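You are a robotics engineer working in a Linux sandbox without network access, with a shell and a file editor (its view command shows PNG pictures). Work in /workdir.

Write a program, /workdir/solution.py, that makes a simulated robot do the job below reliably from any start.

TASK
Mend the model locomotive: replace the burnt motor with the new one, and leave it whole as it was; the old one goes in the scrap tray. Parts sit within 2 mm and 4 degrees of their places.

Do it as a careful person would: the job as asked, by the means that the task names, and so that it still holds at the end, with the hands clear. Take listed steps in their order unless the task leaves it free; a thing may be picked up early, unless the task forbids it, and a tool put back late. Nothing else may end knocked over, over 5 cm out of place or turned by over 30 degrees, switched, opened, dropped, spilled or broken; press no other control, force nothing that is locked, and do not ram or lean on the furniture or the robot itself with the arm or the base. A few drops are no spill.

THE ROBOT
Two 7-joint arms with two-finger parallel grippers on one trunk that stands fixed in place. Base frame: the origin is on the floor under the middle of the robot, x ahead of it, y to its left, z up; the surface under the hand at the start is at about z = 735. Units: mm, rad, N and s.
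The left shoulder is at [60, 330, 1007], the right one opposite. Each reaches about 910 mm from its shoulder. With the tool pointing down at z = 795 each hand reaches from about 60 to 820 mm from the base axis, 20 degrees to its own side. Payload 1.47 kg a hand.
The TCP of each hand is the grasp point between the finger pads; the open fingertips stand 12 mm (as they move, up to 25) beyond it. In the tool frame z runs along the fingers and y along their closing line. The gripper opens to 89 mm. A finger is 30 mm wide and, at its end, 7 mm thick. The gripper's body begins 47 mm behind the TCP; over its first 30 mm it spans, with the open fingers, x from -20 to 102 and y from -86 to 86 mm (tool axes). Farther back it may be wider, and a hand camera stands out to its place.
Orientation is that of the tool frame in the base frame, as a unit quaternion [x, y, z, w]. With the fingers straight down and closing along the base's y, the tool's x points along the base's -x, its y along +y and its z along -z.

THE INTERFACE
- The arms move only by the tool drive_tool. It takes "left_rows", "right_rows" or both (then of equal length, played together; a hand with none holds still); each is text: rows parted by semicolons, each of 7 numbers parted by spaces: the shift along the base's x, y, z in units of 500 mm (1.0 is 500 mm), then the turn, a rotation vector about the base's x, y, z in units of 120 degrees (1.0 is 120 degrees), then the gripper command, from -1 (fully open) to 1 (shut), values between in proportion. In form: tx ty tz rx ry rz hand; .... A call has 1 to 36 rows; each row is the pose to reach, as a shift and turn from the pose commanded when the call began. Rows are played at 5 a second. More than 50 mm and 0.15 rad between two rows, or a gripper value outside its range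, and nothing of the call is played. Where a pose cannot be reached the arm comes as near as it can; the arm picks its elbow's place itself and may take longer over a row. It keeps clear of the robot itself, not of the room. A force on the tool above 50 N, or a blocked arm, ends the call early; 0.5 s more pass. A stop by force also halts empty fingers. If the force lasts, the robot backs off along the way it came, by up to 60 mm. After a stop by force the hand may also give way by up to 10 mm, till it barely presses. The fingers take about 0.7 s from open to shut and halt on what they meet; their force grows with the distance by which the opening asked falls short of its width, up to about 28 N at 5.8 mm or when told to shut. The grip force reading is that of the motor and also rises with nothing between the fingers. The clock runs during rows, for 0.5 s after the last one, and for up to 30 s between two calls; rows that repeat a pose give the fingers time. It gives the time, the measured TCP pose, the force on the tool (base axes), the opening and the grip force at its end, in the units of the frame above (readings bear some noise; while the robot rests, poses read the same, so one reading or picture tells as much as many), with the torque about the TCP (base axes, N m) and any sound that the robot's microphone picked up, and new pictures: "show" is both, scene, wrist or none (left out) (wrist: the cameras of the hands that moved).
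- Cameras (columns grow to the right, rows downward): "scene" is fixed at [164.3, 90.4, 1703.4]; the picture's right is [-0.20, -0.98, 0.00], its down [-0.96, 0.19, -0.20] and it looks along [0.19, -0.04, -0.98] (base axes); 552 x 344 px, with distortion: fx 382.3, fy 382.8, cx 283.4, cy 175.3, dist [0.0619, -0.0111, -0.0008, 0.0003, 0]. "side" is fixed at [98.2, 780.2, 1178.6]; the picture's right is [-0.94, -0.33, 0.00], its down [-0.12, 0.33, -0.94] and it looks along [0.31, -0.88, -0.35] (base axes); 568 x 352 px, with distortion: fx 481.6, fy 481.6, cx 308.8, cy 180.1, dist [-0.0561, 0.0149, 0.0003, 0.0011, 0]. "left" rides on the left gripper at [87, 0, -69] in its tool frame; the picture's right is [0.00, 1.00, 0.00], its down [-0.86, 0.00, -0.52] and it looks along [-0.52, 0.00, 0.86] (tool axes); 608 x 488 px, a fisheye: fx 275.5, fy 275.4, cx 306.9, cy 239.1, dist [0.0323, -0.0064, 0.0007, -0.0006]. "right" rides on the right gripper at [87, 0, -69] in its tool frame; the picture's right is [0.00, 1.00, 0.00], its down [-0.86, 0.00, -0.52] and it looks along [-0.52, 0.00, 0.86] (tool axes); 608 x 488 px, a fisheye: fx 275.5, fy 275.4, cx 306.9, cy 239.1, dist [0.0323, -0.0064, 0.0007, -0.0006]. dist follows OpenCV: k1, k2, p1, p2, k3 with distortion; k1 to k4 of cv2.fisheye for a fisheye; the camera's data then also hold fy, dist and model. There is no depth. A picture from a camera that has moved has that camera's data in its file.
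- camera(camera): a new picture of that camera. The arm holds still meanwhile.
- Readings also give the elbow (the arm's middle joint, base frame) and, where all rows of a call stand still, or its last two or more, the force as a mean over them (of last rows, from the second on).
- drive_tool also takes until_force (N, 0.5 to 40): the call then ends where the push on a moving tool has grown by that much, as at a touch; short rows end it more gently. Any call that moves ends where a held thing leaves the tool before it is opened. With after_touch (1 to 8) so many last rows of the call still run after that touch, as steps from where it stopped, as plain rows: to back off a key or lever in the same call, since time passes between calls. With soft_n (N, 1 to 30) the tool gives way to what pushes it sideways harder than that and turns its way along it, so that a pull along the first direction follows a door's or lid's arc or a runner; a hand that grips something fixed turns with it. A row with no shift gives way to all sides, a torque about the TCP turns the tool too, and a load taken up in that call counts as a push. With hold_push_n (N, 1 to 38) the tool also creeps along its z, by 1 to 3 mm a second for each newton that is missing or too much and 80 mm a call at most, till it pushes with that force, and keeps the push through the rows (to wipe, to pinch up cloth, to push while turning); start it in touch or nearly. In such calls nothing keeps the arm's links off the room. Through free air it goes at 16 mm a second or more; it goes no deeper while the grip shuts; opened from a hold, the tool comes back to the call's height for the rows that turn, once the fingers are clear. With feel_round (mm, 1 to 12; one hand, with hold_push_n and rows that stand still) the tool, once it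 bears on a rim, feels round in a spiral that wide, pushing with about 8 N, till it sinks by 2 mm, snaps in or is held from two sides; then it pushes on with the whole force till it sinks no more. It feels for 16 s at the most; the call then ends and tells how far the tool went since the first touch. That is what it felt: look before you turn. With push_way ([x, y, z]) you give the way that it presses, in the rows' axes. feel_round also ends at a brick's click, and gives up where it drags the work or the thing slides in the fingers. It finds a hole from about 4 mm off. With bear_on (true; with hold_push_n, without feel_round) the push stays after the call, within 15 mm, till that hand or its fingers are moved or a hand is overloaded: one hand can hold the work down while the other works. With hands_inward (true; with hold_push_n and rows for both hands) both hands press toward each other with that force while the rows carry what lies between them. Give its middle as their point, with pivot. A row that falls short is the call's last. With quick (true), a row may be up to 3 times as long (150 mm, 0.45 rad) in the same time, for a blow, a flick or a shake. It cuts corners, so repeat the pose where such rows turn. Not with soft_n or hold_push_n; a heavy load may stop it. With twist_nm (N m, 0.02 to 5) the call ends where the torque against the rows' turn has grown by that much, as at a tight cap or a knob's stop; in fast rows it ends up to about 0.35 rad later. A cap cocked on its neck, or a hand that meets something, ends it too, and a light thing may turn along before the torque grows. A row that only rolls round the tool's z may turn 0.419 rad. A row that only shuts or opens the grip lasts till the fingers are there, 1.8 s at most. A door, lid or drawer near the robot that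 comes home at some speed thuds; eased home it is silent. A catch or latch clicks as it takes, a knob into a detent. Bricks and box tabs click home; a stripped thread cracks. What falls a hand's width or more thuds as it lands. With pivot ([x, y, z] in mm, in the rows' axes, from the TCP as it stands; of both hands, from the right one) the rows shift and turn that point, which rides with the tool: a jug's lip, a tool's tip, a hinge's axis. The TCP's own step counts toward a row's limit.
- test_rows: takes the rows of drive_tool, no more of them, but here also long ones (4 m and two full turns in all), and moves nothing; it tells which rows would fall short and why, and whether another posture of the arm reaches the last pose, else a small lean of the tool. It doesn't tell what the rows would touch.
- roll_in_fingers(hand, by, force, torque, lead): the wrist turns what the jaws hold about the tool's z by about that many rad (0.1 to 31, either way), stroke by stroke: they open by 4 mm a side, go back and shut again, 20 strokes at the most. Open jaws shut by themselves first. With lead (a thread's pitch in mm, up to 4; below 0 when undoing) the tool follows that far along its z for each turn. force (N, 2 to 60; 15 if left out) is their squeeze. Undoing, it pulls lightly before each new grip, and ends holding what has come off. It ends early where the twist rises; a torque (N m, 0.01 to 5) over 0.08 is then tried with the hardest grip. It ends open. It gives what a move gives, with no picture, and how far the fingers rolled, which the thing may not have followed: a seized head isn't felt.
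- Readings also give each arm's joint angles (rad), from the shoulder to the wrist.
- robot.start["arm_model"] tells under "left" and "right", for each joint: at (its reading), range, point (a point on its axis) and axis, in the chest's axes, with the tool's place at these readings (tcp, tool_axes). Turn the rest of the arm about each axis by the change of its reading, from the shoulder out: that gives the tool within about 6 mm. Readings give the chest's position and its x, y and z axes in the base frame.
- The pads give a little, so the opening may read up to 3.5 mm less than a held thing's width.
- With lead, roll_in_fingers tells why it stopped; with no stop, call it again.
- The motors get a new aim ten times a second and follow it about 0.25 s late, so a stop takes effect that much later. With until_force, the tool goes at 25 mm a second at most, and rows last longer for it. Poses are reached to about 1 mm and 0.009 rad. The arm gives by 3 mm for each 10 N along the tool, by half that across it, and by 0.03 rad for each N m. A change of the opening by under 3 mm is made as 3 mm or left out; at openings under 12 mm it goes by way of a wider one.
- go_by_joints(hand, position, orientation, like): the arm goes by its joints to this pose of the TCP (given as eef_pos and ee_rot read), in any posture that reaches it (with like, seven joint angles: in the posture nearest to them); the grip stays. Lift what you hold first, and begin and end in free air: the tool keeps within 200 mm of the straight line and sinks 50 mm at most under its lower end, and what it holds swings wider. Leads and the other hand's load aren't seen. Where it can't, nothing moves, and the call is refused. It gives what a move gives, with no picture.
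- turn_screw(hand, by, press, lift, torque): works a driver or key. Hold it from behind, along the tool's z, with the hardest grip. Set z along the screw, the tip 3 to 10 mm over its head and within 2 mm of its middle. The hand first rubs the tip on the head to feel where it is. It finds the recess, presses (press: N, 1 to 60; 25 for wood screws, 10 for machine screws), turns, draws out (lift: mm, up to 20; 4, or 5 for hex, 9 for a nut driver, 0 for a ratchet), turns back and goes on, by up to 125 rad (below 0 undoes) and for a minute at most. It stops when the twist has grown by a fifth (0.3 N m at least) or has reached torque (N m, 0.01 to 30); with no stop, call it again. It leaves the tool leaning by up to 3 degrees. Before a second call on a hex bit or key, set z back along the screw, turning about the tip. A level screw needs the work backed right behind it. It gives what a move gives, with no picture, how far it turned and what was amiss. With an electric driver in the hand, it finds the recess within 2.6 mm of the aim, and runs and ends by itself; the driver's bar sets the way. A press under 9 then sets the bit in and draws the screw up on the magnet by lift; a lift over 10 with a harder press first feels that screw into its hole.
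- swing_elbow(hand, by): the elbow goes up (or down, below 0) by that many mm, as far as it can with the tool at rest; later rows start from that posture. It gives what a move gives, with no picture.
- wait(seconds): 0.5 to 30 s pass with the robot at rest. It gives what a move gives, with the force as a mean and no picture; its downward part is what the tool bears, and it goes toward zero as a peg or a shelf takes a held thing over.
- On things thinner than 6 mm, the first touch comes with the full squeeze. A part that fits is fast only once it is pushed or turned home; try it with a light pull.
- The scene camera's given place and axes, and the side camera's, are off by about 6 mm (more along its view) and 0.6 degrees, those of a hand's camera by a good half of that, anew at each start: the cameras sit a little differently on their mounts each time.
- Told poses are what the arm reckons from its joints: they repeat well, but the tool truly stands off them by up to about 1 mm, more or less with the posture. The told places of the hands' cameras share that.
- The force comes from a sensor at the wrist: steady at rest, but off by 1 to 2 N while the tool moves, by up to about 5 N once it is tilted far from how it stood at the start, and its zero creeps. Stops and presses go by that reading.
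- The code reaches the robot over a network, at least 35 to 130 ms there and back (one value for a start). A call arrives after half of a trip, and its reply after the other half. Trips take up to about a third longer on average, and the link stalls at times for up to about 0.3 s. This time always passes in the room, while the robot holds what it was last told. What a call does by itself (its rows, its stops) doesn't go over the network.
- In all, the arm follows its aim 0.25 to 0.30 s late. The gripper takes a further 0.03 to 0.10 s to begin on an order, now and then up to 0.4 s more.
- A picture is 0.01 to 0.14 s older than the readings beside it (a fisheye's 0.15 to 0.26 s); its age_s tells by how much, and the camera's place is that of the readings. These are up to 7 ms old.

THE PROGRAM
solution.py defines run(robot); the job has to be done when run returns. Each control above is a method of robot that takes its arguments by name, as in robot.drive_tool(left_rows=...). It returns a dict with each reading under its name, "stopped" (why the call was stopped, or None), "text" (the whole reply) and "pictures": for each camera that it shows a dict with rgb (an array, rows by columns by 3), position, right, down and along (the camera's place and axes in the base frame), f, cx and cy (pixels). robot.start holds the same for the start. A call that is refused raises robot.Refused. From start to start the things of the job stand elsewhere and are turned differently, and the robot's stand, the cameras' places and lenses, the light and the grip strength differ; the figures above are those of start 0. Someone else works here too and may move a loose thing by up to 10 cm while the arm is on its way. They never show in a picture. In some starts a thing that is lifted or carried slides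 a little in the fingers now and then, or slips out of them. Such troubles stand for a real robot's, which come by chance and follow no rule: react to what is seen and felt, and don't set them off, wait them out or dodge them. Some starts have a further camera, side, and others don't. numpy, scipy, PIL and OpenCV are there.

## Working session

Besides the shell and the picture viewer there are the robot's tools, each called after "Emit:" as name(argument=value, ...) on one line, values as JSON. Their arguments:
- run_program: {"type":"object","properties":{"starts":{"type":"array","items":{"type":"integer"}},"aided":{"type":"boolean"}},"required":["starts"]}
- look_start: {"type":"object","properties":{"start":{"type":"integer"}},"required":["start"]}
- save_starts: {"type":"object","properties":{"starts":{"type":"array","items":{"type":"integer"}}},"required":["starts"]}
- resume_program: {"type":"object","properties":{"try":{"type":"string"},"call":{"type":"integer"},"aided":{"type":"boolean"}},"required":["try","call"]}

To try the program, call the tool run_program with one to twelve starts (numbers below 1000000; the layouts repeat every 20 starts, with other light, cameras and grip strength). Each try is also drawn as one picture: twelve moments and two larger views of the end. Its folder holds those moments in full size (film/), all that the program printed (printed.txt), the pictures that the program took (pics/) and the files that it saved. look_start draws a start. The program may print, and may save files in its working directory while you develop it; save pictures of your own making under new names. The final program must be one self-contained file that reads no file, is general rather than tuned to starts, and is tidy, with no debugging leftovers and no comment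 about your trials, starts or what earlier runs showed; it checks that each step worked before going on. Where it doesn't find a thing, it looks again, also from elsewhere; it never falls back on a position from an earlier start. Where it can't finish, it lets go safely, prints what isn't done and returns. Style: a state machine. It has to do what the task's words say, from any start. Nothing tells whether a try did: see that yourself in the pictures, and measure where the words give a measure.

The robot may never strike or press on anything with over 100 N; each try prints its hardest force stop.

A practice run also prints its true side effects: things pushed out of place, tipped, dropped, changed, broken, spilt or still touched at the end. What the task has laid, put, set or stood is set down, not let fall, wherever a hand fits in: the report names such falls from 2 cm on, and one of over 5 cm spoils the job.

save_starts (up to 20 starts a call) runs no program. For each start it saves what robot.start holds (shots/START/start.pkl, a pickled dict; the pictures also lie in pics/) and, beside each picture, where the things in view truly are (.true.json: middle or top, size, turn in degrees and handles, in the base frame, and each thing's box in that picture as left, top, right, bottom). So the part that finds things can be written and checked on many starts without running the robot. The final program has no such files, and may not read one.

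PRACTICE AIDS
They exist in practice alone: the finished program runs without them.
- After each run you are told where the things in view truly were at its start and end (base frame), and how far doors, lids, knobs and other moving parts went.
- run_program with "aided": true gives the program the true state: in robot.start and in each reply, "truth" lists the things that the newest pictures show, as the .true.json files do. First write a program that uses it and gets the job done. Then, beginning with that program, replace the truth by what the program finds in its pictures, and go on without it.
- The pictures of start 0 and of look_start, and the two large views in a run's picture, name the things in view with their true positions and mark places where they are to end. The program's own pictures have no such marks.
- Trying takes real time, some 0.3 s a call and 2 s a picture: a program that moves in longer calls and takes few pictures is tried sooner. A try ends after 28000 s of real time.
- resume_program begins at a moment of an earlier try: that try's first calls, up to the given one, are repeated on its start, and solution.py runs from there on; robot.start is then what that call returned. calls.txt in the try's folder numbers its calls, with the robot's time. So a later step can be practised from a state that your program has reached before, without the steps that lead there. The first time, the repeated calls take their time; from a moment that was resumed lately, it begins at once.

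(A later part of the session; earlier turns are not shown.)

```bash
cd /workdir && cat src/a_model.py src/b_vision.py
```

```text
"""Replace the burnt motor of the model locomotive with the new one.

The right hand takes off shell, decoder, weight and motor while the left one holds the chassis
down, puts the burnt motor in the scrap tray, and builds the locomotive up again. Things are found
by their colours and then measured by fitting their edges in the right hand's camera.

Units are mm, degrees and N. A frame is a 4 x 4 matrix. A thing's frame has its origin under its
middle, x along its length and z up. A hand's frame has its origin at the TCP, the fingers along
-z, closing along y, and the camera on the -x side.
"""
import collections
import dataclasses
import itertools

import cv2
import numpy as np
from numpy.linalg import inv, norm
from scipy.ndimage import maximum_filter1d
from scipy.optimize import least_squares
from scipy.spatial.transform import Rotation


# ---------------------------------------------------------------------------------------- geometry

def pose(x=0.0, y=0.0, z=0.0, yaw=0.0, pitch=0.0, roll=0.0):
    frame = np.eye(4)
    frame[:3, :3] = Rotation.from_euler('ZYX', [yaw, pitch, roll], degrees=True).as_matrix()
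    frame[:3, 3] = x, y, z
    return frame


def numbers(frame):
    """The inverse of pose: x, y, z, yaw, pitch, roll."""
    return np.r_[frame[:3, 3], Rotation.from_matrix(frame[:3, :3]).as_euler('ZYX', degrees=True)]


def carried(frame, points):
    return np.asarray(points, float) @ frame[:3, :3].T + frame[:3, 3]


def raised(frame, by):
    return pose(z=by) @ frame


def levelled(frame):
    return pose(*numbers(frame)[:4])


def tilt(frame):
    return np.degrees(np.arccos(np.clip(frame[2, 2], -1, 1)))


def box(x0, x1, y0, y1, z0, z1):
    return np.sort(np.reshape([x0, x1, y0, y1, z0, z1], (3, 2)).astype(float))


def box_skin(bounds, spacing):
    """Points on the faces of a box."""
    axes = [np.linspace(lo, hi, int((hi - lo) / spacing) + 2) for lo, hi in bounds]
    grid = np.stack(np.meshgrid(*axes), -1).reshape(-1, 3)
    return grid[((grid == bounds[:, 0]) | (grid == bounds[:, 1])).any(1)]


def hidden(eye, points, bodies):
    """Which of the points the bodies hide from the eye."""
    covered = np.zeros(len(points), bool)
    for frame, boxes in bodies:
        start = carried(inv(frame), points)
        ray = carried(inv(frame), eye) - start
        ray[abs(ray) < 1e-9] = 1e-9
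        for bounds in boxes:
            near, far = (bounds[:, 0] + 0.25 - start) / ray, (bounds[:, 1] - 0.25 - start) / ray
            covered |= np.minimum(near, far).max(1).clip(min=0) < np.maximum(near, far).min(1).clip(max=1)
    return covered


# ------------------------------------------------------------------------------------------ shapes

def chain(*points):
    return list(zip(points[:-1], points[1:]))


def rectangle(x0, x1, half_width, z):
    return chain((x0, -half_width, z), (x1, -half_width, z), (x1, half_width, z), (x0, half_width, z),
                 (x0, -half_width, z))


def ring(centre, radius, first, second, sides=16):
    angles = np.linspace(0, 2 * np.pi, sides + 1)[:, None]
    rim = np.cos(angles) * first + np.sin(angles) * second
    return chain(*(centre + rim * radius / np.cos(np.pi / sides)))


def both_sides(edges):
    return [np.multiply(edge, (1, side, 1)) for edge in edges for side in (1, -1)]


def both_ends(edges):
    return [np.multiply(edge, (end, 1, 1)) for edge in edges for end in (1, -1)]


def block(colour, x0, x1, half_width, z0, z1):
    return [(colour, box(x0, x1, -half_width, half_width, z0, z1))]


def twin_blocks(colour, x0, x1, *rest):
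    return block(colour, x0, x1, *rest) + block(colour, -x1, -x0, *rest)


class Shape:
    """Coloured boxes that fill a thing, and points along the edges that show in a picture."""

    def __init__(self, solids, edges):
        self.solids, self.edges = solids, np.array(edges, float)
        self.boxes = np.array([bounds for _, bounds in solids])
        self.hull = np.c_[self.boxes[:, :, 0].min(0), self.boxes[:, :, 1].max(0)]
        self.height = self.hull[2, 1]
        self.skin = np.vstack([box_skin(bounds, 3) for bounds in self.boxes])
        points, tangents = [], []
        for start, end in self.edges:
            count = max(1, int(norm(end - start) / 2))
            points += [start + (end - start) * (k + 0.5) / count for k in range(count)]
            tangents += [(end - start) / norm(end - start)] * count
        self.points, self.tangents = np.array(points), np.array(tangents)

    def colours_from_above(self, x, y):
        """The thing's colour at these places, or '' beside it."""
        colours = np.full(x.shape, '', 'U8')
        for colour, bounds in sorted(self.solids, key=lambda solid: solid[1][2, 1]):
            colours[(x >= bounds[0, 0]) & (x <= bounds[0, 1]) & (y >= bounds[1, 0]) & (y <= bounds[1, 1])] = colour
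        return colours

    def level_of(self, colour):
        heights = np.array([bounds[2] for name, bounds in self.solids if name == colour])
        return (heights.min() + heights.max()) / 2


X, Y, Z = np.eye(3)


def shell_shape():
    roof = [(21.15, 18.5 * v, 43.6 - 3.4 * v * v) for v in np.linspace(-1, 1, 7)]
    side = [((24, 13.6, 35.7), (82.5, 13.6, 35.7)), ((24, 15.35, 33.3), (82.5, 15.35, 33.3)),
            ((82.5, 15.35, 0), (82.5, 15.35, 33.3)), ((22, 15.35, 0), (82.5, 15.35, 0)),
            ((19.1, 18.2, 0), (19.1, 18.2, 37)), ((0, 18.5, 40.4), (21.15, 18.5, 40.4))]
    for z in (19.2, 22.8):
        side += [((22, 15.35, z), (82.5, 15.35, z)), ((0, 18.2, z), (18, 18.2, z))]
    end = [((82.5, -13.6, 35.7), (82.5, 13.6, 35.7)), ((82.5, -15.35, 0), (82.5, 15.35, 0))]
    return Shape(block('orange', -82.5, 82.5, 15.35, 0, 33.3) + block('orange', -82.5, 82.5, 13.6, 0, 35.7)
                 + block('orange', -19.1, 19.1, 18.2, 0, 40) + twin_blocks('slate', 62, 74, 6, 35, 36)
                 + block('slate', -21.15, 21.15, 18.5, 39.2, 40.4) + block('slate', -21.15, 21.15, 8, 40, 42.8),
                 both_ends(both_sides(side) + end + chain(*roof) + ring((68, 0, 36.4), 8, X, Y)))


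def decoder_shape():
    traces = [((18, y, 11.9), (60.3, y, 11.9)) for y in (6.7, 8.35)]
    end = (rectangle(25.9, 36.4, 4.1, 12.1) + rectangle(61.2, 66.3, 2.1, 14.1) + both_sides(traces)
           + [((17.1, -9.55, 11.9), (17.1, 9.55, 11.9))])
    return Shape(block('green', -66.1, 66.1, 10, 10.2, 11.9) + block('blue', -17.1, 17.1, 9.55, 11, 18)
                 + twin_blocks('slate', 47.7, 58.9, 5.5, 0, 10.5),
                 rectangle(-66.1, 66.1, 10, 11.9) + rectangle(-17.1, 17.1, 9.55, 18) + both_ends(end))


def weight_shape():
    side = chain((0, 10.4, 17.1), (31.3, 10.4, 17.1), (31.3, 10.4, 0), (41.05, 10.4, 0), (41.05, 10.4, 23))
    return Shape(block('grey', -41.05, 41.05, 10.4, 17.1, 23) + twin_blocks('grey', 31.3, 41.05, 10.4, 0, 23),
                 rectangle(-41.05, 41.05, 10.4, 23)
                 + both_ends(both_sides(side) + [((41.05, -10.4, 0), (41.05, 10.4, 0))]))


def motor_shape(body, flywheel):
    side = chain((0, 8, 17), (14.7, 8, 17), (14.7, 4.05, 20.3))
    end = (both_sides(side) + rectangle(9, 13, 2, 20.3)
           + ring((19.5, 0, 10), 7.2, Y, Z, 14) + ring((25.8, 0, 10), 7.2, Y, Z, 14))
    solids = block(body, -15, 15, 8, 0, 17) + block(body, -15, 15, 6, 0, 18.5) + block(body, -15, 15, 4, 0, 20.3)
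    for half_width, half_height in ((6.8, 2.5), (5.1, 5.1), (2.5, 6.8)):
        solids += twin_blocks(flywheel, 19.2, 26.2, half_width, 10 - half_height, 10 + half_height)
    return Shape(solids, rectangle(-14.7, 14.7, 4.05, 20.3) + both_ends(end))


def chassis_shape():
    """The chassis on its track, with the origin in the middle of the deck."""
    def socket(x0, x1, half_width, z, wall):
        return rectangle(x0, x1, half_width, z) + rectangle(x0 + wall, x1 - wall, half_width - wall, z)

    end = (socket(29.25, 42.9, 12.4, 4.8, 1.4) + socket(45.1, 61.3, 8, 19.1, 2.05)
           + rectangle(71.75, 78.4, 10.7, 9))
    return Shape(block('slate', -105, 105, 18.5, -17, 0) + block('brown', -131, 131, 24, -25, -17)
                 + twin_blocks('brown', 106, 116, 16, -17, -5) + twin_blocks('slate', 29.25, 42.9, 12.4, 0, 4.8)
                 + twin_blocks('slate', 45.1, 61.3, 8, 0, 19.1) + twin_blocks('slate', 71.75, 78.4, 10.7, 0, 9),
                 rectangle(-98.6, 98.6, 18.5, 0) + socket(-18, 18, 10.4, 1.8, 1.7) + both_ends(end))


def tray_shape():
    walls = [('red', box(-65, 65, 41 * side, 45 * side, 0, 25)) for side in (1, -1)]
    return Shape(block('red', -65, 65, 45, 0, 4) + twin_blocks('red', 61, 65, 45, 0, 25) + walls,
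                 both_ends([((65, -36, 25), (65, 36, 25))]) + both_sides([((-56, 45, 25), (56, 45, 25))]))


def hand_boxes(width):
    """What a hand fills at this opening: fingers, their links, body and camera."""
    tip, half = -finger_reach(width), width / 2
    boxes = [box(-22, 22, -50, 50, 47, 77), box(-45, 45, -45, 45, 77, 220), box(-104, -68, -18, 18, 47, 100)]
    for side in (1, -1):
        for half_breadth, thickness, z0, z1 in ((15, 8, tip, tip + 15), (15, 14, tip + 15, tip + 35),
                                                (20, 26, tip + 35, tip + 48), (20, 56 - 0.3 * half, tip + 48, 77)):
            boxes.append(box(-half_breadth, half_breadth, side * half, side * (half + thickness), z0, z1))
    return np.array(boxes)


def finger_reach(width):
    """How far the fingertips stand beyond the TCP."""
    return np.interp(width, [0, 16, 25, 35, 45, 60, 89], [24.5, 25.3, 25.3, 24.6, 23.4, 21.1, 12.1])


# ------------------------------------------------------------------------------------------ vision

# Ranges of log(R / G), log(B / G) and log(G), each taken relative to the cream board.
COLOURS = {
    'orange': ((0.42, 0.88), (-0.6, -0.03), (-2.0, 0.3)),
    'red': ((0.72, 2.0), (-0.1, 0.25), (-3.0, -0.6)),
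    'green': ((-2.0, -0.17), (-0.8, 0.1), (-2.0, 0.3)),
    'blue': ((-1.0, -0.1), (0.4, 2.0), (-2.0, 0.3)),
    'gold': ((-0.02, 0.4), (-2.0, -0.36), (-1.5, 1.0)),
    'grey': ((-0.2, 0.02), (0.085, 0.3), (-0.75, 1.0)),
    'slate': ((-0.2, 0.03), (0.06, 0.3), (-3.0, -0.35)),
    'brown': ((0.05, 0.4), (-0.5, 0.13), (-3.0, -0.65)),
}
COLOUR_SOFTNESS = (0.06, 0.05, 0.2)


def sample(image, pixels):
    pixels = pixels.astype(np.float32)
    return cv2.remap(image, pixels[..., 0], pixels[..., 1], cv2.INTER_CUBIC)


def camera_frame(picture):
    frame = pose(*picture['position'])
    frame[:3, :3] = Rotation.from_matrix(np.c_[picture['right'], picture['down'], picture['along']]).as_matrix()
    return frame


class View:
    """A picture with its camera. mount corrects the camera's told frame, in the camera's own axes."""

    def __init__(self, picture, told, mount, blockers, board_points):
        self.lens, self.told, self.blockers = picture, told, blockers
        self.camera = told @ pose(*mount)
        self.image = cv2.GaussianBlur(np.asarray(picture['rgb'], np.float32), (0, 0), 0.6)
        self.tones = self.tones_against_board(board_points)

    def project(self, points, camera=None):
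        x, y, z = np.moveaxis(carried(inv(self.camera if camera is None else camera), points), -1, 0)
        k = self.lens.get('dist', np.zeros(5))
        if self.lens.get('model') == 'fisheye':
            radius = np.hypot(x, y) + 1e-9
            angle = np.arctan2(radius, z)
            scale = angle * np.polyval([k[3], k[2], k[1], k[0], 1], angle ** 2) / radius
            u, v = x * scale, y * scale
        else:
            x, y = x / z.clip(min=1), y / z.clip(min=1)
            square = x * x + y * y
            scale = np.polyval([k[4], k[1], k[0], 1], square.clip(max=2))
            u = x * scale + 2 * k[2] * x * y + k[3] * (square + 2 * x * x)
            v = y * scale + 2 * k[3] * x * y + k[2] * (square + 2 * y * y)
        return np.stack([self.lens['cx'] + self.lens['f'] * u,
                         self.lens['cy'] + self.lens.get('fy', self.lens['f']) * v], -1)

    def shows(self, points, bodies=()):
        """Which of the points are in the picture, and hidden by neither the hand nor the bodies."""
        rows, columns = self.image.shape[:2]
        pixels = self.project(points)
        inside = (pixels > 4).all(1) & (pixels < (columns - 5, rows - 5)).all(1)
        if self.lens.get('model') == 'fisheye':
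            inside &= (norm(pixels - (columns / 2, rows / 2), axis=1) < columns / 2 - 6) & (pixels[:, 1] < 0.84 * rows)
        return inside & ~hidden(self.camera[:3, 3], points, [*self.blockers, *bodies])

    def tones_against_board(self, board_points):
        seen = board_points[self.shows(board_points)]
        colours = sample(self.image, self.project(seen)[None])[0] if len(seen) > 50 else self.image.reshape(-1, 3)
        bright = colours[colours[:, 1] >= np.percentile(colours[:, 1], 30)]
        middle = np.median(bright[:, 1]) + 8
        board = middle * np.median((bright + 8) / (bright[:, 1:2] + 8), axis=0)
        red, green, blue = np.moveaxis(np.log((self.image + 8) / board), -1, 0)
        return np.dstack([red - green, blue - green, green]).astype(np.float32)

    def likeness(self, colour, points):
        """From 0 to 1, how well a grid of points has this colour."""
        tones, ranges = sample(self.tones, self.project(points)), np.array(COLOURS[colour])
        depth = np.minimum(tones - ranges[:, 0], ranges[:, 1] - tones) / COLOUR_SOFTNESS
        return (0.5 + depth.min(-1)).clip(0, 1).astype(np.float32)

    def contrasts(self, points, tangents, reach):
        """The contrast across edges, every quarter pixel up to reach pixels to either side."""
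        pixels = self.project(points)
        along = self.project(points + 0.5 * tangents) - pixels
        along /= norm(along, axis=1, keepdims=True) + 1e-9
        normals = along[:, ::-1] * (1, -1)
        across = np.arange(-reach - 0.5, reach + 0.51, 0.25)[:, None] * normals[:, None]
        strips = sum(sample(self.image, (pixels + slide * along)[:, None] + across) for slide in (-1.5, 0, 1.5)) / 3
        return pixels, normals, norm(strips[:, 4:] - strips[:, :-4], axis=2)


def spot(view, shape, centre, radius, floor):
    """The level frame near centre where the shape's colours match the picture best, and the score."""
    cell = 1.0 if radius < 40 else 2.0
    size = norm(shape.hull[:2, 1]) + 10
    kernel_x, kernel_y = np.meshgrid(*[np.arange(-int(size / cell), int(size / cell) + 1) * cell] * 2)
    names = sorted(set(shape.colours_from_above(kernel_x, kernel_y).ravel()) - {''})
    steps = np.arange(-radius - size, radius + size, cell)
    x, y = np.meshgrid(centre[0] + steps, centre[1] + steps)
    maps = {name: view.likeness(name, np.dstack([x, y, 0 * x + floor + shape.level_of(name)])) for name in names}
    near = np.hypot(x - centre[0], y - centre[1]) <= radius
    best = (-np.inf, None)
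    for yaw in np.arange(-90, 90, 5.0):
        cos, sin = np.cos(np.radians(yaw)), np.sin(np.radians(yaw))
        colours = shape.colours_from_above(cos * kernel_x + sin * kernel_y, cos * kernel_y - sin * kernel_x)
        distance = cv2.distanceTransform((colours == '').astype(np.uint8), cv2.DIST_L2, 3) * cell
        halo = (distance > 2) & (distance < 9)
        score = near * 1.0
        for name in names:
            kernel = (colours == name) / (colours == name).sum() - halo / halo.sum()
            score *= cv2.filter2D(maps[name], -1, kernel.astype(np.float32)).clip(min=0) ** (1 / len(names))
        at = np.unravel_index(score.argmax(), score.shape)
        if score[at] > best[0]:
            best = (score[at], pose(x[at], y[at], floor, yaw))
    return best[1], best[0]


class Fit:
    """A shape's frame, refined from a guess until its edges lie on those of the picture.

    slack says how far the guess may be off, in x, y, z, yaw, pitch and roll of the shape's own axes.
    support is the share of the edges in view that the picture bears out.
    """

    def __init__(self, view, shape, guess, slack, bodies=()):
        self.view, self.shape, self.guess, self.bodies = view, shape, guess, bodies
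        self.slack, self.change, self.support = np.array(slack, float), np.zeros(6), 0.0
        if not self.choose_points():
            return
        for axes, share in (((0, 1, 3), 1), ((0, 2, 4), 1), ((0, 1, 3), 0.4)):
            self.search(axes, share)
        if not self.choose_points():
            return
        for reach in (3, 2, 1.5, 1.5):
            self.refine(reach)
        borne_out = (self.weights > 0.2) & (abs(self.misses(self.change)) < 1)
        lengthwise = abs(self.tangents[:, 0]) > 0.7
        self.support = min(borne_out[group].sum() / max(group.sum(), 8) for group in (lengthwise, ~lengthwise))

    @property
    def frame(self):
        return self.guess @ pose(*self.change)

    def choose_points(self):
        points, tangents = carried(self.frame, self.shape.points), self.shape.tangents @ self.frame[:3, :3].T
        rays = points - self.view.camera[:3, 3]
        seen = self.view.shows(points, [*self.bodies, (self.frame, self.shape.boxes)])
        seen &= abs((rays * tangents).sum(1)) < 0.93 * norm(rays, axis=1)
        self.points, self.tangents = self.shape.points[seen], self.shape.tangents[seen]
        return seen.sum() >= 20

    def measure(self, reach):
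        self.pixels, self.normals, contrasts = self.view.contrasts(
            carried(self.frame, self.points), self.tangents @ self.frame[:3, :3].T, reach)
        return contrasts

    def misses(self, change):
        pixels = self.view.project(carried(self.guess @ pose(*change), self.points))
        return ((pixels - self.pixels) * self.normals).sum(1)

    def slopes(self):
        here = self.misses(self.change)
        return np.array([self.misses(self.change + 0.1 * axis) - here for axis in np.eye(6)]).T / 0.1

    def search(self, axes, share):
        """Try a grid of changes along three axes, and keep the one that meets most contrast."""
        axes = list(axes)
        self.measure(1)
        slopes, spans = self.slopes()[:, axes], self.slack[axes] * share
        sweeps = np.percentile(abs(slopes), 90, axis=0) * spans
        counts = np.round(sweeps / 0.8).clip(0, 14).astype(int)
        grid = np.array(list(itertools.product(*[np.arange(-n, n + 1) / max(n, 1) for n in counts])))
        reach = int((abs(slopes) @ spans).max()) + 2
        contrasts = self.measure(reach)
        merit = contrasts / (contrasts + 12)
        merit = maximum_filter1d(merit, max(1, int(2 * (sweeps / counts.clip(min=1)).max())), axis=1)
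        columns = np.rint(((grid * spans) @ slopes.T + reach) * 4).astype(np.int32)
        scores = merit[np.arange(len(merit)), columns].mean(1)
        changes = self.change[axes] + grid * spans
        self.change[axes] = changes[(scores - 0.01 * ((changes / self.slack[axes]) ** 2).sum(1)).argmax()]

    def refine(self, reach):
        """Pair each point with the edge next to it in the picture, and solve for the frame."""
        contrasts = self.measure(reach)
        offsets = np.arange(-reach, reach + 0.01, 0.25)[1:-1]
        before, middle, after = contrasts[:, :-2], contrasts[:, 1:-1], contrasts[:, 2:]
        peaks = np.where((middle >= before) & (middle > after), middle, 0)
        chosen = np.arange(len(peaks)), (peaks * np.exp(-(offsets / reach) ** 2)).argmax(1)
        between = 0.125 * (before - after)[chosen] / (before - 2 * middle + after)[chosen].clip(max=-1e-6)
        self.weights = np.where(peaks[chosen] > 4, (peaks[chosen] / 25).clip(max=1), 0)
        self.pixels = self.pixels + (offsets[chosen[1]] + between.clip(-0.25, 0.25))[:, None] * self.normals
        stiffness = np.diag(4 / self.slack)
        for _ in range(3):
            misses = self.misses(self.change)
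            trust = self.weights / np.hypot(1, misses / (0.25 * reach))
            self.change -= np.linalg.lstsq(np.r_[self.slopes() * trust[:, None], stiffness],
                                           np.r_[misses * trust, stiffness @ self.change], rcond=None)[0]


def calibrate(fits, frame):
    """The camera's mount, and the level frame at the given height, that explain all fits of one thing."""
    start = numbers(frame)

    def unpack(values):
        return values[:6], pose(*(start[:4] + (values[6], values[7], 0, values[8])))

    def residuals(values):
        mount, placed = unpack(values)
        parts = [values[:6] / (4, 4, 4, 0.5, 0.5, 0.5), values[9:] * 8]
        for fit, arm_error in zip(fits, values[9:].reshape(-1, 3)):
            pixels = fit.view.project(carried(placed, fit.points) + arm_error, fit.view.told @ pose(*mount))
            trust = fit.weights / np.hypot(1, fit.misses(fit.change) / 0.4)
            parts.append(((pixels - fit.pixels) * fit.normals).sum(1) * trust)
        return np.concatenate(parts)

    return unpack(least_squares(residuals, np.zeros(9 + 3 * len(fits)), max_nfev=12).x)
```

```bash
cd /workdir && cat src/c_hand.py src/dbg.py src/drop.py x3.py t9.py t10.py
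```

```text
# ------------------------------------------------------------------------------------------- hands

OPEN = 89.0
TOOL_TO_HAND = np.diag([-1.0, 1.0, -1.0, 1.0])
SHOULDER = (60.0, 330.0)


class Trouble(Exception):
    """A step did not work out."""


class OutOfReach(Trouble):
    """The arm, in the posture that it has, falls short of a pose."""


class Hand:
    """One arm. readings is the newest reply of the robot, and is shared by both hands."""

    def __init__(self, robot, side, readings):
        self.robot, self.side, self.readings, self.opening = robot, side, readings, OPEN
        self.mirror = 1 if side == 'left' else -1

    @property
    def frame(self):
        tool = pose(*self.readings[self.side + '_eef_pos'])
        tool[:3, :3] = Rotation.from_quat(self.readings[self.side + '_ee_rot']).as_matrix()
        return tool @ TOOL_TO_HAND

    @property
    def force(self):
        return np.array(self.readings[self.side + '_wrist_force'], float)

    @property
    def width(self):
        return float(self.readings[self.side + '_gripper_width'])

    def heard(self, *sounds):
        lines = [line for line in self.readings['text'].splitlines() if line.startswith('heard')]
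        return any(sound in line for sound in sounds for line in lines)

    def unwound(self, frame):
        """A frame's numbers, with the yaw counted the way that this wrist can turn."""
        values, middle = numbers(frame), 145 * self.mirror
        values[3] = (values[3] - middle + 180) % 360 - 180 + middle
        return values

    def posture(self, frame):
        """Roughly the joint angles that reach an upright frame with the elbow up."""
        x, y, _, yaw, _, _ = self.unwound(frame)
        inward = np.arctan2(SHOULDER[1] - self.mirror * y, x - SHOULDER[0])
        return [inward, 0.0, 0.0, 2.0, 0.0, 1.2, inward + self.mirror * np.radians(yaw) - np.pi]

    def swing_to(self, goal):
        """Go by the joints through free air, to end with the elbow up and the wrist unwound."""
        quaternion = Rotation.from_matrix((goal @ TOOL_TO_HAND)[:3, :3]).as_quat()
        self.readings.update(self.robot.go_by_joints(
            hand=self.side, position=goal[:3, 3].tolist(), orientation=quaternion.tolist(),
            like=np.clip(self.posture(goal), -3, 3).tolist()))

    def way(self, goal, step):
        """Frames from here to goal, at most step mm and 7.5 degrees apart."""
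        first = self.unwound(self.frame)
        change = self.unwound(goal) - first
        count = max(1, int(np.ceil(max(norm(change[:3]) / step, abs(change[3:]).sum() / 7.5))))
        return [pose(*(first + change * k / count)) for k in range(1, count + 1)]

    def play(self, frames, opening=None, **options):
        """Run through the frames in one call. Tells whether an expected touch ended it."""
        if opening is not None:
            self.opening = opening
        here, rows = self.frame, []
        for frame in frames:
            turn = Rotation.from_matrix(frame[:3, :3] @ here[:3, :3].T).as_rotvec() / np.radians(120)
            values = np.r_[(frame - here)[:3, 3] / 500, turn, np.clip(1 - 2 * self.opening / OPEN, -1, 1)]
            rows.append(' '.join('%.6f' % value for value in values))
        self.readings.update(self.robot.drive_tool(**{self.side + '_rows': ';'.join(rows)}, **options))
        stopped = self.readings['stopped'] or ''
        if '(left hand): the held thing left' in stopped:
            return False        # The left hand only ever bears on the chassis.
        if stopped and ('until_force' not in options or 'held thing' in stopped):
            raise Trouble('the %s hand was stopped: %s' % (self.side, stopped))
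        return bool(stopped)

    def move(self, goal, opening=None, step=35, rest=0, **options):
        """Go straight to goal. Tells whether an expected touch ended the move."""
        for _ in range(5):
            rows = self.way(goal, step)
            if self.play(rows[:18] if len(rows) > 22 else rows + [goal] * rest, opening, **options):
                return True
            if len(rows) <= 22 and not self.readings['stopped']:
                break
        miss = numbers(inv(goal) @ self.frame)
        if norm(miss[:3]) > 8 or norm(miss[3:]) > 4:
            raise OutOfReach('the %s hand cannot reach its pose' % self.side)
        return False

    def shift(self, x=0.0, y=0.0, z=0.0):
        """A small step from the commanded pose; the force is read at rest after it."""
        self.play([pose(x, y, z) @ self.frame] * 3)

    def step_straight(self, idle, z):
        """A small step up or down that gives way to the sideways force."""
        self.shift(*(0.35 * (self.force - idle)[:2]).clip(-1.2, 1.2), z)

    def bear(self, idle, force):
        """Step up or down till the hand bears straight down with this force; tells whether it does."""
        for _ in range(12):
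            push = self.force - idle
            if abs(push[2] - force) < 3:
                return True
            self.step_straight(idle, np.clip(0.4 * (push[2] - force), -2.5, 3.5))
        return False

    def set_fingers(self, opening):
        self.play([self.frame] * 3, opening)

    def touch(self, depth, force=3.0, step=1.5):
        """Go down till something is met; tells whether that happened within depth."""
        rows = self.way(raised(self.frame, -depth), max(step, depth / 35))
        return self.play(rows, until_force=force)


class Terrain:
    """The height of whatever stands on the board, widened by a margin."""
    CELL, CELLS = 2.0, 500

    def __init__(self, chassis, bodies, margin):
        self.to_chassis, self.base = inv(chassis), chassis[2, 3]
        across = (np.arange(self.CELLS) - self.CELLS / 2) * self.CELL
        x, y = np.meshgrid(across, across, indexing='ij')
        leaflet = BOARD_LEVEL + ((LEAFLET_FOOT - y) * LEAFLET_SLOPE).clip(max=LEAFLET_HEIGHT)
        self.heights = np.where((y <= LEAFLET_FOOT) & (abs(x) < LEAFLET_HALF_WIDTH), leaflet, -1000).astype(np.float32)
        for points in bodies:
            cells, levels = self.cells(points)
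            np.maximum.at(self.heights, cells, levels)
        size = 2 * int(round(margin / self.CELL)) + 1
        self.heights = cv2.dilate(self.heights, cv2.getStructuringElement(cv2.MORPH_ELLIPSE, (size, size)))

    def cells(self, points):
        local = carried(self.to_chassis, points)
        index = np.rint(local[:, :2] / self.CELL + self.CELLS / 2).astype(int).clip(0, self.CELLS - 1)
        return (index[:, 0], index[:, 1]), local[:, 2]

    def overlap(self, points):
        """How far the points have to rise to be clear of everything; below 0, their room to spare."""
        cells, levels = self.cells(points)
        return (self.heights[cells] - levels).max()


def hand_skin(width):
    return np.vstack([box_skin(bounds, 5 if bounds[2, 0] < 20 else 10) for bounds in hand_boxes(width)])


# ======== development hooks ========
import pickle as _pk, time as _tm
np.set_printoptions(precision=1, suppress=True, linewidth=250)
_log = open('log.txt', 'w'); _J = {}
def _p(*a): print(*a, file=_log, flush=True)
_play = Hand.play
def _dplay(self, frames, opening=None, **o):
    try: return _play(self, frames, opening, **o)
    finally:
        r = self.readings; _J['n'] = _J.get('n', 0) + 1
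        _p('    %d %s n%d' % (_J['n'], self.side[0], len(frames)), self.unwound(self.frame), 'e', numbers(inv(frames[-1]) @ self.frame), 'F', self.force, 'T', r[self.side + '_ft_torque'], 'w', self.width,
           'L%.1f' % r['left_wrist_force'][2], r['stopped'] or '', *[l for l in r['text'].splitlines() if l.startswith('heard')], *o)
Hand.play = _dplay
_fit = Fit.__init__
def _dfit(self, view, shape, guess, slack, bodies=()):
    _fit(self, view, shape, guess, slack, bodies)
    _p('  FIT v%s h%.0f' % (getattr(view, 'id', '?'), shape.height), numbers(self.frame), 'chg', self.change, 'sup %.2f' % self.support, 'slack', slack[0], slack[2])
Fit.__init__ = _dfit
_spot = spot
def spot(view, shape, centre, radius, floor):
    f, s = _spot(view, shape, centre, radius, floor); _p('  SPOT v%s h%.0f r%d' % (getattr(view, 'id', '?'), shape.height, radius), numbers(f)[:4], '%.2f' % s); return f, s
_look = Job.look
def _dlook(self, *a):
    v = _look(self, *a); v.id = _J['v'] = _J.get('v', 0) + 1
    T = self.readings.get('truth')
    _pk.dump(dict(pic={k: x for k, x in v.lens.items() if k != 'rgb'}, png=cv2.imencode('.png', v.lens['rgb'])[1], hand=self.right.frame, told=v.told, mount=self.mount, w=self.right.width, truth=T, in_hand=self.in_hand, part=self.part and self.part.name,
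                  things={t.name: (t.frame, t.place) for t in [self.chassis, self.tray, *self.parts]}), open('v%03d.pkl' % v.id, 'wb'))
    if T: _p('  TRUTH', *['%s%s y%s t%s' % (t['name'].split()[-1 if 'loco' in t['name'] or 'scrap' in t['name'] else 0], [int(c) for c in t['centre']], t.get('yaw'), t.get('tilt')) for t in T if 'centre' in t and 'size' in t and any(k in t['name'] for k in ('motor', 'shell', 'chassis', 'decoder', 'weight', 'tray'))])
    return v
Job.look = _dlook
def _wrap(name):
    f = getattr(Job, name)
    def g(self):
        _J['job'] = self; _p('STATE', name, self.part and self.part.name, 't=%s' % self.readings['clock'], 'J', *['%.1f' % j for j in self.readings['right_joint angles']], '|', *['%.1f' % j for j in self.readings['left_joint angles']], 'mount', self.mount if name == 'survey' else '')
        try: return f(self)
        except Exception as e: _p('TROUBLE', name, e); raise
    g.__name__ = name; setattr(Job, name, g)
for _n in 'find_locomotive measure_locomotive survey choose locate grip pull_off carry set_down lay_in press inspect withdraw recover'.split(): _wrap(_n)
_swing = Hand.swing_to
def _dswing(self, goal):
    _swing(self, goal); _J['n'] = _J.get('n', 0) + 1
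    _p('    %d %s swing' % (_J['n'], self.side[0]), self.unwound(self.frame), self.readings[self.side + '_joint angles'], self.readings['stopped'] or '')
Hand.swing_to = _dswing

# ---- drop hook: lets go of the part at a random moment of a carry
import random as _rnd
_R = {'on': False, 'done': set()}
_carry = Job.carry
def _dcarry(self):
    if 'rng' not in _R: _R['rng'] = _rnd.Random(str(self.robot.start['right_joint angles']) + SEED)
    key = (self.part.name, self.goal)
    _R['on'] = key not in _R['done'] and _R['rng'].random() < DROP_P.get(self.part.name, DROP_P['*']); _R['done'].add(key)
    _R['left'] = _R['rng'].uniform(20, 190)
    try: return _carry(self)
    finally: _R['on'] = False
_dcarry.__name__ = 'carry'; Job.carry = _dcarry
_play2 = Hand.play
def _drop_play(self, frames, opening=None, **o):
    if _R['on'] and self.side == 'right':
        last = self.frame
        for k, f in enumerate(frames):
            _R['left'] -= norm((f - last)[:3, 3]); last = f
            if _R['left'] < 0:
                _R['on'] = False; here, rows, w = self.frame, [], self.width
                for j, g in enumerate(frames[:k + 4] + [frames[:k + 4][-1]] * 3):
                    turn = Rotation.from_matrix(g[:3, :3] @ here[:3, :3].T).as_rotvec() / np.radians(120)
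                    rows.append(' '.join('%.6f' % v for v in np.r_[(g - here)[:3, 3] / 500, turn, 1 if j < k else 1 - 2 * (w + 10) / OPEN]))
                self.readings.update(self.robot.drive_tool(right_rows=';'.join(rows))); _J['n'] += 1
                _play2(self, _rnd.sample([raised(self.frame, 30)], 1) * 4, 0)
                _play2(self, [raised(self.frame, 40)] * 3, show='both')
                j = _J['job']; nm = {'weight': 'bridge'}.get(j.part.name, j.part.name.split()[0])
                for t in self.readings.get('truth', []):
                    if nm in t['name'] and 'centre' in t:
                        _p('DROP', j.part.name, j.goal, 'at', carried(inv(j.chassis.frame), t['centre']), 'yaw', t.get('yaw'), 'tilt', t.get('tilt'), 'call', _J['n'])
                raise Trouble('the right hand was stopped: the held thing left the tool (hook)')
    return _play2(self, frames, opening, **o)
Hand.play = _drop_play
import random
def run(robot):
    job = Job(robot); rng = random.Random(str(robot.start['right_joint angles'])); hand = job.right
    st = job.find_locomotive
    while st != job.choose: st = st()
    C = job.chassis.frame
    for part in (job.shell, job.decoder, job.weight, job.burnt, job.new):
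      try:
        job.part, job.goal = part, LOOSE
        st = job.locate
        while st != job.carry: st = st()
        side = rng.choice((-1, 1))
        x, y = rng.uniform(-70, 70), side * rng.uniform(4, 26)
        if part is job.shell: x, y = rng.uniform(-30, 30), rng.uniform(16, 30)
        goal = C @ pose(x, y, 26, rng.uniform(-15, 15)) @ inv(job.in_hand)
        job.travel(goal)
        w = hand.width; hand.play([hand.frame] * 4, w + 12)
        part.place, part.frame = LOOSE, None
        hand.move(raised(hand.frame, 90), OPEN)
        first = _J['v'] + 1
        g = job.overviews(C)
        for _ in range(3): next(g)
        nm = {'weight': 'bridge'}.get(part.name, part.name.split()[0])
        t = [t for t in job.readings['truth'] if nm in t['name'] and 'centre' in t][0]
        c = np.array(t['centre']) + [rng.uniform(-5, 5) for _ in range(3)]
        for turn in (0, 90, 180, 270):
            f = pose(c[0], c[1], max(c[2] + 70, 744 + 95), t['yaw'] + turn) @ pose(15)
            if abs(hand.posture(f)[6]) < 2.75:
                hand.move(raised(hand.frame, max(0, 880 - hand.frame[2, 3]))); hand.move(raised(f, 880 - f[2, 3])); hand.move(f); job.look()
        hand.move(raised(hand.frame, 50))
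        _p('SAMPLE', part.name, first, _J['v'], t, 'call', _J['n'])
        # a rough body so that the hand keeps clear
        part.frame = pose(t['centre'][0], t['centre'][1], t['centre'][2] - part.shape.height / 2, t['yaw'])
      except Trouble as e:
        print(part.name, e); job.free_hands()
        if part.place == HOME: break
import pickle,sys,time
from prog import *
np.set_printoptions(precision=1,suppress=True,linewidth=200)
def load(f,mount=None):
    d=pickle.load(open(f,'rb')); pic=dict(d['pic'],rgb=cv2.imdecode(d['png'],1)); h=d['hand']
    ch=d['things']['chassis'][0]
    if ch is None: ch=pose(450,0,769,90)
    v=View(pic,d['told'],d['mount'] if mount is None else mount,[(h,hand_boxes(d['w'])[3:]+[[-3,3],[-1.5,1.5],[-3,0]])],carried(ch,box_skin(BOARD,12)))
    return v,d
if __name__=='__main__':
  sh=shell_shape(); whole=Shape(sh.solids,[*sh.edges,*rectangle(-98.6,98.6,18.5,0)])
  for k in range(2,8):
    v,d=load('runs/024_start15/v%03d.pkl'%k,np.zeros(6)); g=d['things']['chassis'][0]
    g=facing(spot(v,sh,g[:2,3],38,g[2,3])[0],g)
    out=[]
    for dz in (-10,-5,0,5,10):
        t=time.time(); gg=raised(g,dz); gg=facing(spot(v,sh,g[:2,3],38,gg[2,3])[0],g); f=Fit(v,whole,gg,(9,9,4,3,1.5,1)); out.append('%s %.2f'%(numbers(f.frame)[:3],f.support))
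    print(k,*out,round(time.time()-t,2))
import pickle,sys,re
from t9 import *
ims=[]
for s,name in ((20,'bridge'),(21,'decoder'),(22,'bridge'),(23,'shell'),(24,'decoder'),(25,'burnt'),(26,'bridge'),(27,'bridge'),(28,'decoder'),(29,'shell'),(30,'decoder'),(31,'shell')):
    L=open('runs/029_start%d/log.txt'%s).read(); L=L[L.rindex('DROP'):]
    k=int(re.search(r'SPOT v(\d+)',L).group(1))
    v,d=load('runs/029_start%d/v%03d.pkl'%(s,k))
    t=[t for t in d['truth'] if name in t['name'] and 'centre' in t][0]
    p=v.project(np.array([t['centre']],float))[0].astype(int)
    im=np.pad(v.lens['rgb'][:,:,::-1],((160,160),(160,160),(0,0)))[p[1]:p[1]+320,p[0]+40:p[0]+280].copy()
    cv2.putText(im,'%d t%d'%(s,t['tilt']),(3,14),0,.5,(0,255,255),1); ims.append(im)
print(t)
cv2.imwrite('m.png',np.vstack([np.hstack(ims[:6]),np.hstack(ims[6:])]))
```

```bash
cd /workdir && sed -n 1,300p src/d_job.py
```

```text
# ----------------------------------------------------------------------------------------- the job

TABLE_HEIGHT = 735.0
WORKSPACE = (450.0, 0.0)

# The board and the leaflet that stands on it, in the frame of the chassis (x to the robot's left,
# y toward the robot).
BOARD_LEVEL, BOARD_THICKNESS = -25.0, 9.0
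BOARD = box(-265, 265, -120, 200, BOARD_LEVEL, BOARD_LEVEL)
LEAFLET_FOOT, LEAFLET_SLOPE, LEAFLET_HEIGHT, LEAFLET_HALF_WIDTH = -118.0, 1.4, 280.0, 215.0
TRAY_FLOOR = 4.0

# The left hand holds the chassis down between the bogies, so that all wheels stay on the rails.
BRACE_LEAN, BRACE_SPARE, BRACE_FORCES = 62.0, 13.0, (10.0, 36.0)

TRIES = 4

HOME, LAID, LOOSE, HELD, SCRAPPED = 'home', 'laid in', 'loose', 'held', 'scrapped'


@dataclasses.dataclass(eq=False)
class Thing:
    name: str
    shape: Shape
    frame: np.ndarray = None
    place: str = LOOSE
    seat: float = 0.0       # height over the deck at which it is home
    entry: float = 0.0      # how far above that it meets the rim of its socket
    catch: float = 0.0      # how far above that it rests till it is pressed; 0 if it is not pressed
    top: float = 0.0        # height of the face that it is pressed on
    width: float = 0.0      # between the fingers
    grip: float = 0.0       # height of the TCP over its foot
    two_way: bool = False   # whether it may go in either way round
    brace: tuple = (48, 26)  # where along the deck, and how far apart, the left fingers bear while it is pulled


class Job:
    """A state machine: each state is a method that returns the next state."""

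    def __init__(self, robot):
        self.robot, self.readings = robot, dict(robot.start)
        self.left, self.right = Hand(robot, 'left', self.readings), Hand(robot, 'right', self.readings)
        self.bracket = inv(self.right.frame) @ camera_frame(robot.start['pictures']['right'])
        self.mount = np.zeros(6)
        self.chassis = Thing('chassis', chassis_shape())
        self.tray = Thing('scrap tray', tray_shape())
        self.shell = Thing('shell', shell_shape(), place=HOME, seat=0, entry=9, catch=1, top=42.8, width=36.6, grip=39,
                           brace=(43, 31.5))
        self.decoder = Thing('decoder', decoder_shape(), place=HOME, seat=14, entry=5.1, catch=1, top=18, width=19.6,
                             grip=36.5)
        self.weight = Thing('weight', weight_shape(), place=HOME, seat=0, entry=4.8, top=23, width=20.8, grip=34)
        motor = dict(seat=-4, entry=5.8, catch=2, top=20, width=16, grip=32, two_way=True)
        self.burnt = Thing('burnt motor', motor_shape('brown', 'brown'), place=HOME, **motor)
        self.new = Thing('new motor', motor_shape('grey', 'gold'), **motor)
        self.parts = [self.burnt, self.new, self.weight, self.decoder, self.shell]
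        self.part = self.goal = self.target = self.in_hand = self.left_idle = self.trouble = None
        self.setbacks = collections.Counter()

    def run(self):
        state = self.find_locomotive
        while state:
            try:
                state = state()
            except (Trouble, self.robot.Refused) as trouble:
                print('%s: %s' % (state.__name__, trouble))
                state, self.trouble = self.recover, trouble

    # ------------------------------------------------------------------------------------- states

    def find_locomotive(self):
        """Find the locomotive roughly, and make the left hand ready beside it."""
        deck = TABLE_HEIGHT + BOARD_THICKNESS - BOARD_LEVEL
        around = pose(*WORKSPACE, deck, 90)
        self.left.swing_to(around @ pose(420, 30, 230))
        self.right.swing_to(around @ pose(-100, 20, 230))
        for view in self.overviews(around):
            frame, score = spot(view, self.shell.shape, WORKSPACE, 320, deck)
            if score > 0.45:
                self.place_chassis(facing(frame, around))
                self.park_left()
                return self.measure_locomotive
        raise Trouble('the locomotive is not in sight')

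    def measure_locomotive(self):
        """Look at it from all sides and touch its roof: that gives its frame and the camera's mount."""
        whole = Shape(self.shell.shape.solids, [*self.shell.shape.edges, *rectangle(-98.6, 98.6, 18.5, 0)])
        fits = []
        for yaw, ahead, height in ((-90, 25, 125), (-90, 40, 80), (180, 10, 85), (90, 55, 90), (0, 20, 125), (0, 10, 78)):
            guess = self.chassis.frame
            view = self.look(guess @ pose(yaw=yaw) @ pose(ahead, 0, height), OPEN)
            fit = Fit(view, whole, guess, (9, 9, 5, 3, 1.5, 1) if len(fits) < 4 else (4, 4, 3, 1, 1, 1))
            for level in guess[2, 3] + np.array([0, -6, 6, -12, 12, -18, 18]):
                if fit.support < 0.7:
                    spotted = facing(spot(view, self.shell.shape, guess[:2, 3], 38, level)[0], guess)
                    fit = max(fit, Fit(view, whole, spotted, (9, 9, 4, 3, 1.5, 1)), key=lambda fit: fit.support)
            if fit.support > 0.5:
                fits.append(fit)
                self.mount, frame = calibrate(fits, guess)
                self.place_chassis(frame)
        if len(fits) < 5:
            raise Trouble('the locomotive could not be measured')
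        gap = self.feel_top(self.shell, 12)
        self.right.move(raised(self.right.frame, 20))
        self.mount, frame = calibrate(fits, raised(self.chassis.frame, gap))
        self.place_chassis(frame)
        return self.survey

    def survey(self):
        """Find the tray and the new motor, so that they are known to be in the way."""
        missing = [self.tray, self.new]
        for view in self.overviews(self.chassis.frame):
            for thing in list(missing):
                frame, score = spot(view, thing.shape, self.chassis.frame[:2, 3], 340, self.board_height)
                if score > 0.3:
                    thing.frame = frame
                    missing.remove(thing)
            if not missing:
                return self.choose
        raise Trouble('not in sight: ' + ', '.join(thing.name for thing in missing))

    def choose(self):
        """Decide which part is moved next, and where to."""
        if self.setbacks[self.part] > TRIES:
            return self.withdraw
        if self.burnt.place == HOME:
            self.part = [part for part in self.parts if part.place == HOME][-1]
            self.goal = SCRAPPED if self.part is self.burnt else LOOSE
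        elif self.burnt.place != SCRAPPED:
            self.part, self.goal = self.burnt, SCRAPPED
        else:
            waiting = [part for part in self.parts[1:] if part.place != HOME]
            if not waiting:
                return self.inspect
            self.part, self.goal = waiting[0], HOME
        return self.locate

    def locate(self):
        """Measure the part from close by, right before it is gripped."""
        part = self.part
        if part.place in (HOME, LAID):
            if not self.check_seat(part):
                raise Trouble('the %s is not in its seat' % part.name)
        else:
            self.find(part)
        return self.choose if part.place == SCRAPPED else self.grip

    def grip(self):
        part, hand = self.part, self.right
        goal, opening = self.grip_for(part)
        self.travel(raised(goal, part.frame[2, 3] + part.shape.height + finger_reach(opening) + 5 - goal[2, 3]), opening)
        hand.move(raised(goal, hand.frame[2, 3] - goal[2, 3]), rest=1)
        if hand.move(goal, step=4, rest=1, until_force=5):
            raise Trouble('the fingers met something beside the %s' % part.name)
        hand.set_fingers(0)
        if abs(hand.width - part.width + 1) > 2.6:
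            raise Trouble('the fingers did not close on the %s' % part.name)
        x, _, z, yaw, pitch, _ = numbers(inv(hand.frame) @ part.frame)
        self.in_hand = pose(x, 0, z, 180 * round(yaw / 180), pitch)
        if part.place in (HOME, LAID) and part.catch:
            return self.pull_off
        part.place = HELD
        return self.carry

    def pull_off(self):
        """Pull the part out of its catch while the left hand holds the chassis down."""
        part, hand = self.part, self.right
        start, idle, pull = hand.frame[2, 3], hand.force, 0.0
        self.brace()
        for _ in range(30):
            needed = np.clip(1.8 * pull + 5, *BRACE_FORCES)
            if self.left.force[2] - self.left_idle[2] < needed - 3 and not self.left.bear(self.left_idle, needed):
                break
            hand.shift(z=1.0)
            pull, rise = idle[2] - hand.force[2], hand.frame[2, 3] - start
            if hand.heard('pop') or (rise > part.catch + 2 and pull < 2):
                part.place = HELD
                break
            if pull > 38 or rise > 9:
                break
        if part.place != HELD:
            hand.bear(idle, 0)
        self.park_left()
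        if part.place != HELD:
            raise Trouble('the %s did not come off' % part.name)
        return self.carry

    def carry(self):
        """Take the part to just above where it is to go, and see how it sits in the fingers."""
        part = self.part
        if self.goal == HOME:
            self.travel(self.seat_of(part) @ inv(self.in_hand))
            return self.lay_in
        if self.goal == SCRAPPED:
            self.find(self.tray)
            self.target = self.place_in_tray()
        else:
            self.target = self.free_place(part)
        self.travel(self.target @ inv(self.in_hand))
        return self.set_down

    def set_down(self):
        part, hand = self.part, self.right
        self.check_hold()
        goal = self.target @ inv(self.in_hand)
        hand.move(raised(goal, hand.frame[2, 3] - goal[2, 3]))
        if hand.move(raised(goal, 4), step=5, until_force=4):
            hand.move(raised(hand.frame, 15))
            raise Trouble('something lies where the %s is to go' % part.name)
        if not hand.touch(14, 2.5, 1):
            raise Trouble('nothing is under the %s' % part.name)
        self.let_go()
        self.find(part)
        return self.choose

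    def lay_in(self):
        """Lower the part into its socket with little force, giving way to the socket's bevels."""
        part, hand = self.part, self.right
        self.check_hold()
        home = self.seat_of(part) @ inv(self.in_hand)
        hand.move(raised(home, hand.frame[2, 3] - home[2, 3]), rest=1)
        hand.move(raised(home, part.entry + 2.5), step=5, rest=2, until_force=4)
        for x, y in ((0, 0), (1.2, 0), (-1.2, 0), (0, 1.2), (0, -1.2), (2.4, 0), (-2.4, 0)):
            aim = home @ pose(x, y)
            hand.move(raised(aim, part.entry + 2), rest=2)
            if self.sink(aim, (part.entry + part.catch) / 2 + 0.3):
                self.let_go()
                part.place = LAID
                return self.press
            hand.shift(z=3)
        raise Trouble('the %s does not go into its socket' % part.name)

    def press(self):
        """Press the part home with the shut fingertips, and feel that it has gone down."""
        part, hand = self.part, self.right
        if not self.check_seat(part):
            raise Trouble('the %s is not in its socket' % part.name)
        gap = self.feel_top(part, 6)
        for least in (14, 40):
            if part.catch and gap < part.catch + 2.2 and (least < 40 or gap > 0.5):
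                self.push_home(part, least)
                gap = self.feel_top(part, 5)
        hand.move(raised(hand.frame, 10))
        if gap > 0.6:
            raise Trouble('the %s stands %.1f mm too high' % (part.name, gap))
        part.place = HOME
        return self.choose

    def inspect(self):
        """See that the locomotive is whole and the burnt motor is in the tray."""
        if not self.check_seat(self.shell):
            raise Trouble('the shell is not in its seat')
        self.find(self.tray)
        self.find(self.burnt)
        return self.withdraw if self.burnt.place == SCRAPPED else self.choose

    def withdraw(self):
        """Lift the hands clear, and say how the job stands."""
        try:
            self.free_hands()
            self.right.move(raised(self.right.frame, 80))
        except (Trouble, self.robot.Refused) as trouble:
            print('The hands may not be clear: %s' % trouble)
        undone = ['the %s is not in place' % part.name for part in self.parts[1:] if part.place != HOME]
        if self.burnt.place != SCRAPPED:
            undone.append('the burnt motor is not in the scrap tray')
        print('Not done: ' + '; '.join(undone) if undone else 'The locomotive is mended.')

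    def recover(self):
        """After a step that failed: try it again from a safe state, or give up with empty hands."""
        part, hand = self.part, self.right
        self.setbacks[part] += 1
        if self.setbacks[part] > TRIES + 2 or (part is None and self.setbacks[part] > TRIES):
            return self.withdraw
        if part is None:
            self.free_hands()
            return self.find_locomotive
        self.park_left()
        if isinstance(self.trouble, OutOfReach):
            hand.move(raised(hand.frame, self.board_height + 200 - hand.frame[2, 3]))
            hand.swing_to(hand.frame)
        if part.place == HELD and hand.width > part.width - 8:
            if self.setbacks[part] > TRIES:
                self.goal = LOOSE
            return self.carry
        if part.place == HELD:
            part.frame, part.place = hand.frame @ self.in_hand, LOOSE
            part.frame = levelled(raised(part.frame, self.board_height - part.frame[2, 3]))
        if part.place == LAID:
            self.goal = LOOSE
        self.free_hands()
        return self.withdraw if self.setbacks[part] > TRIES else self.locate

    # ------------------------------------------------------------------------------------ knowing

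    @property
    def board_height(self):
        return self.chassis.frame[2, 3] + BOARD_LEVEL
```

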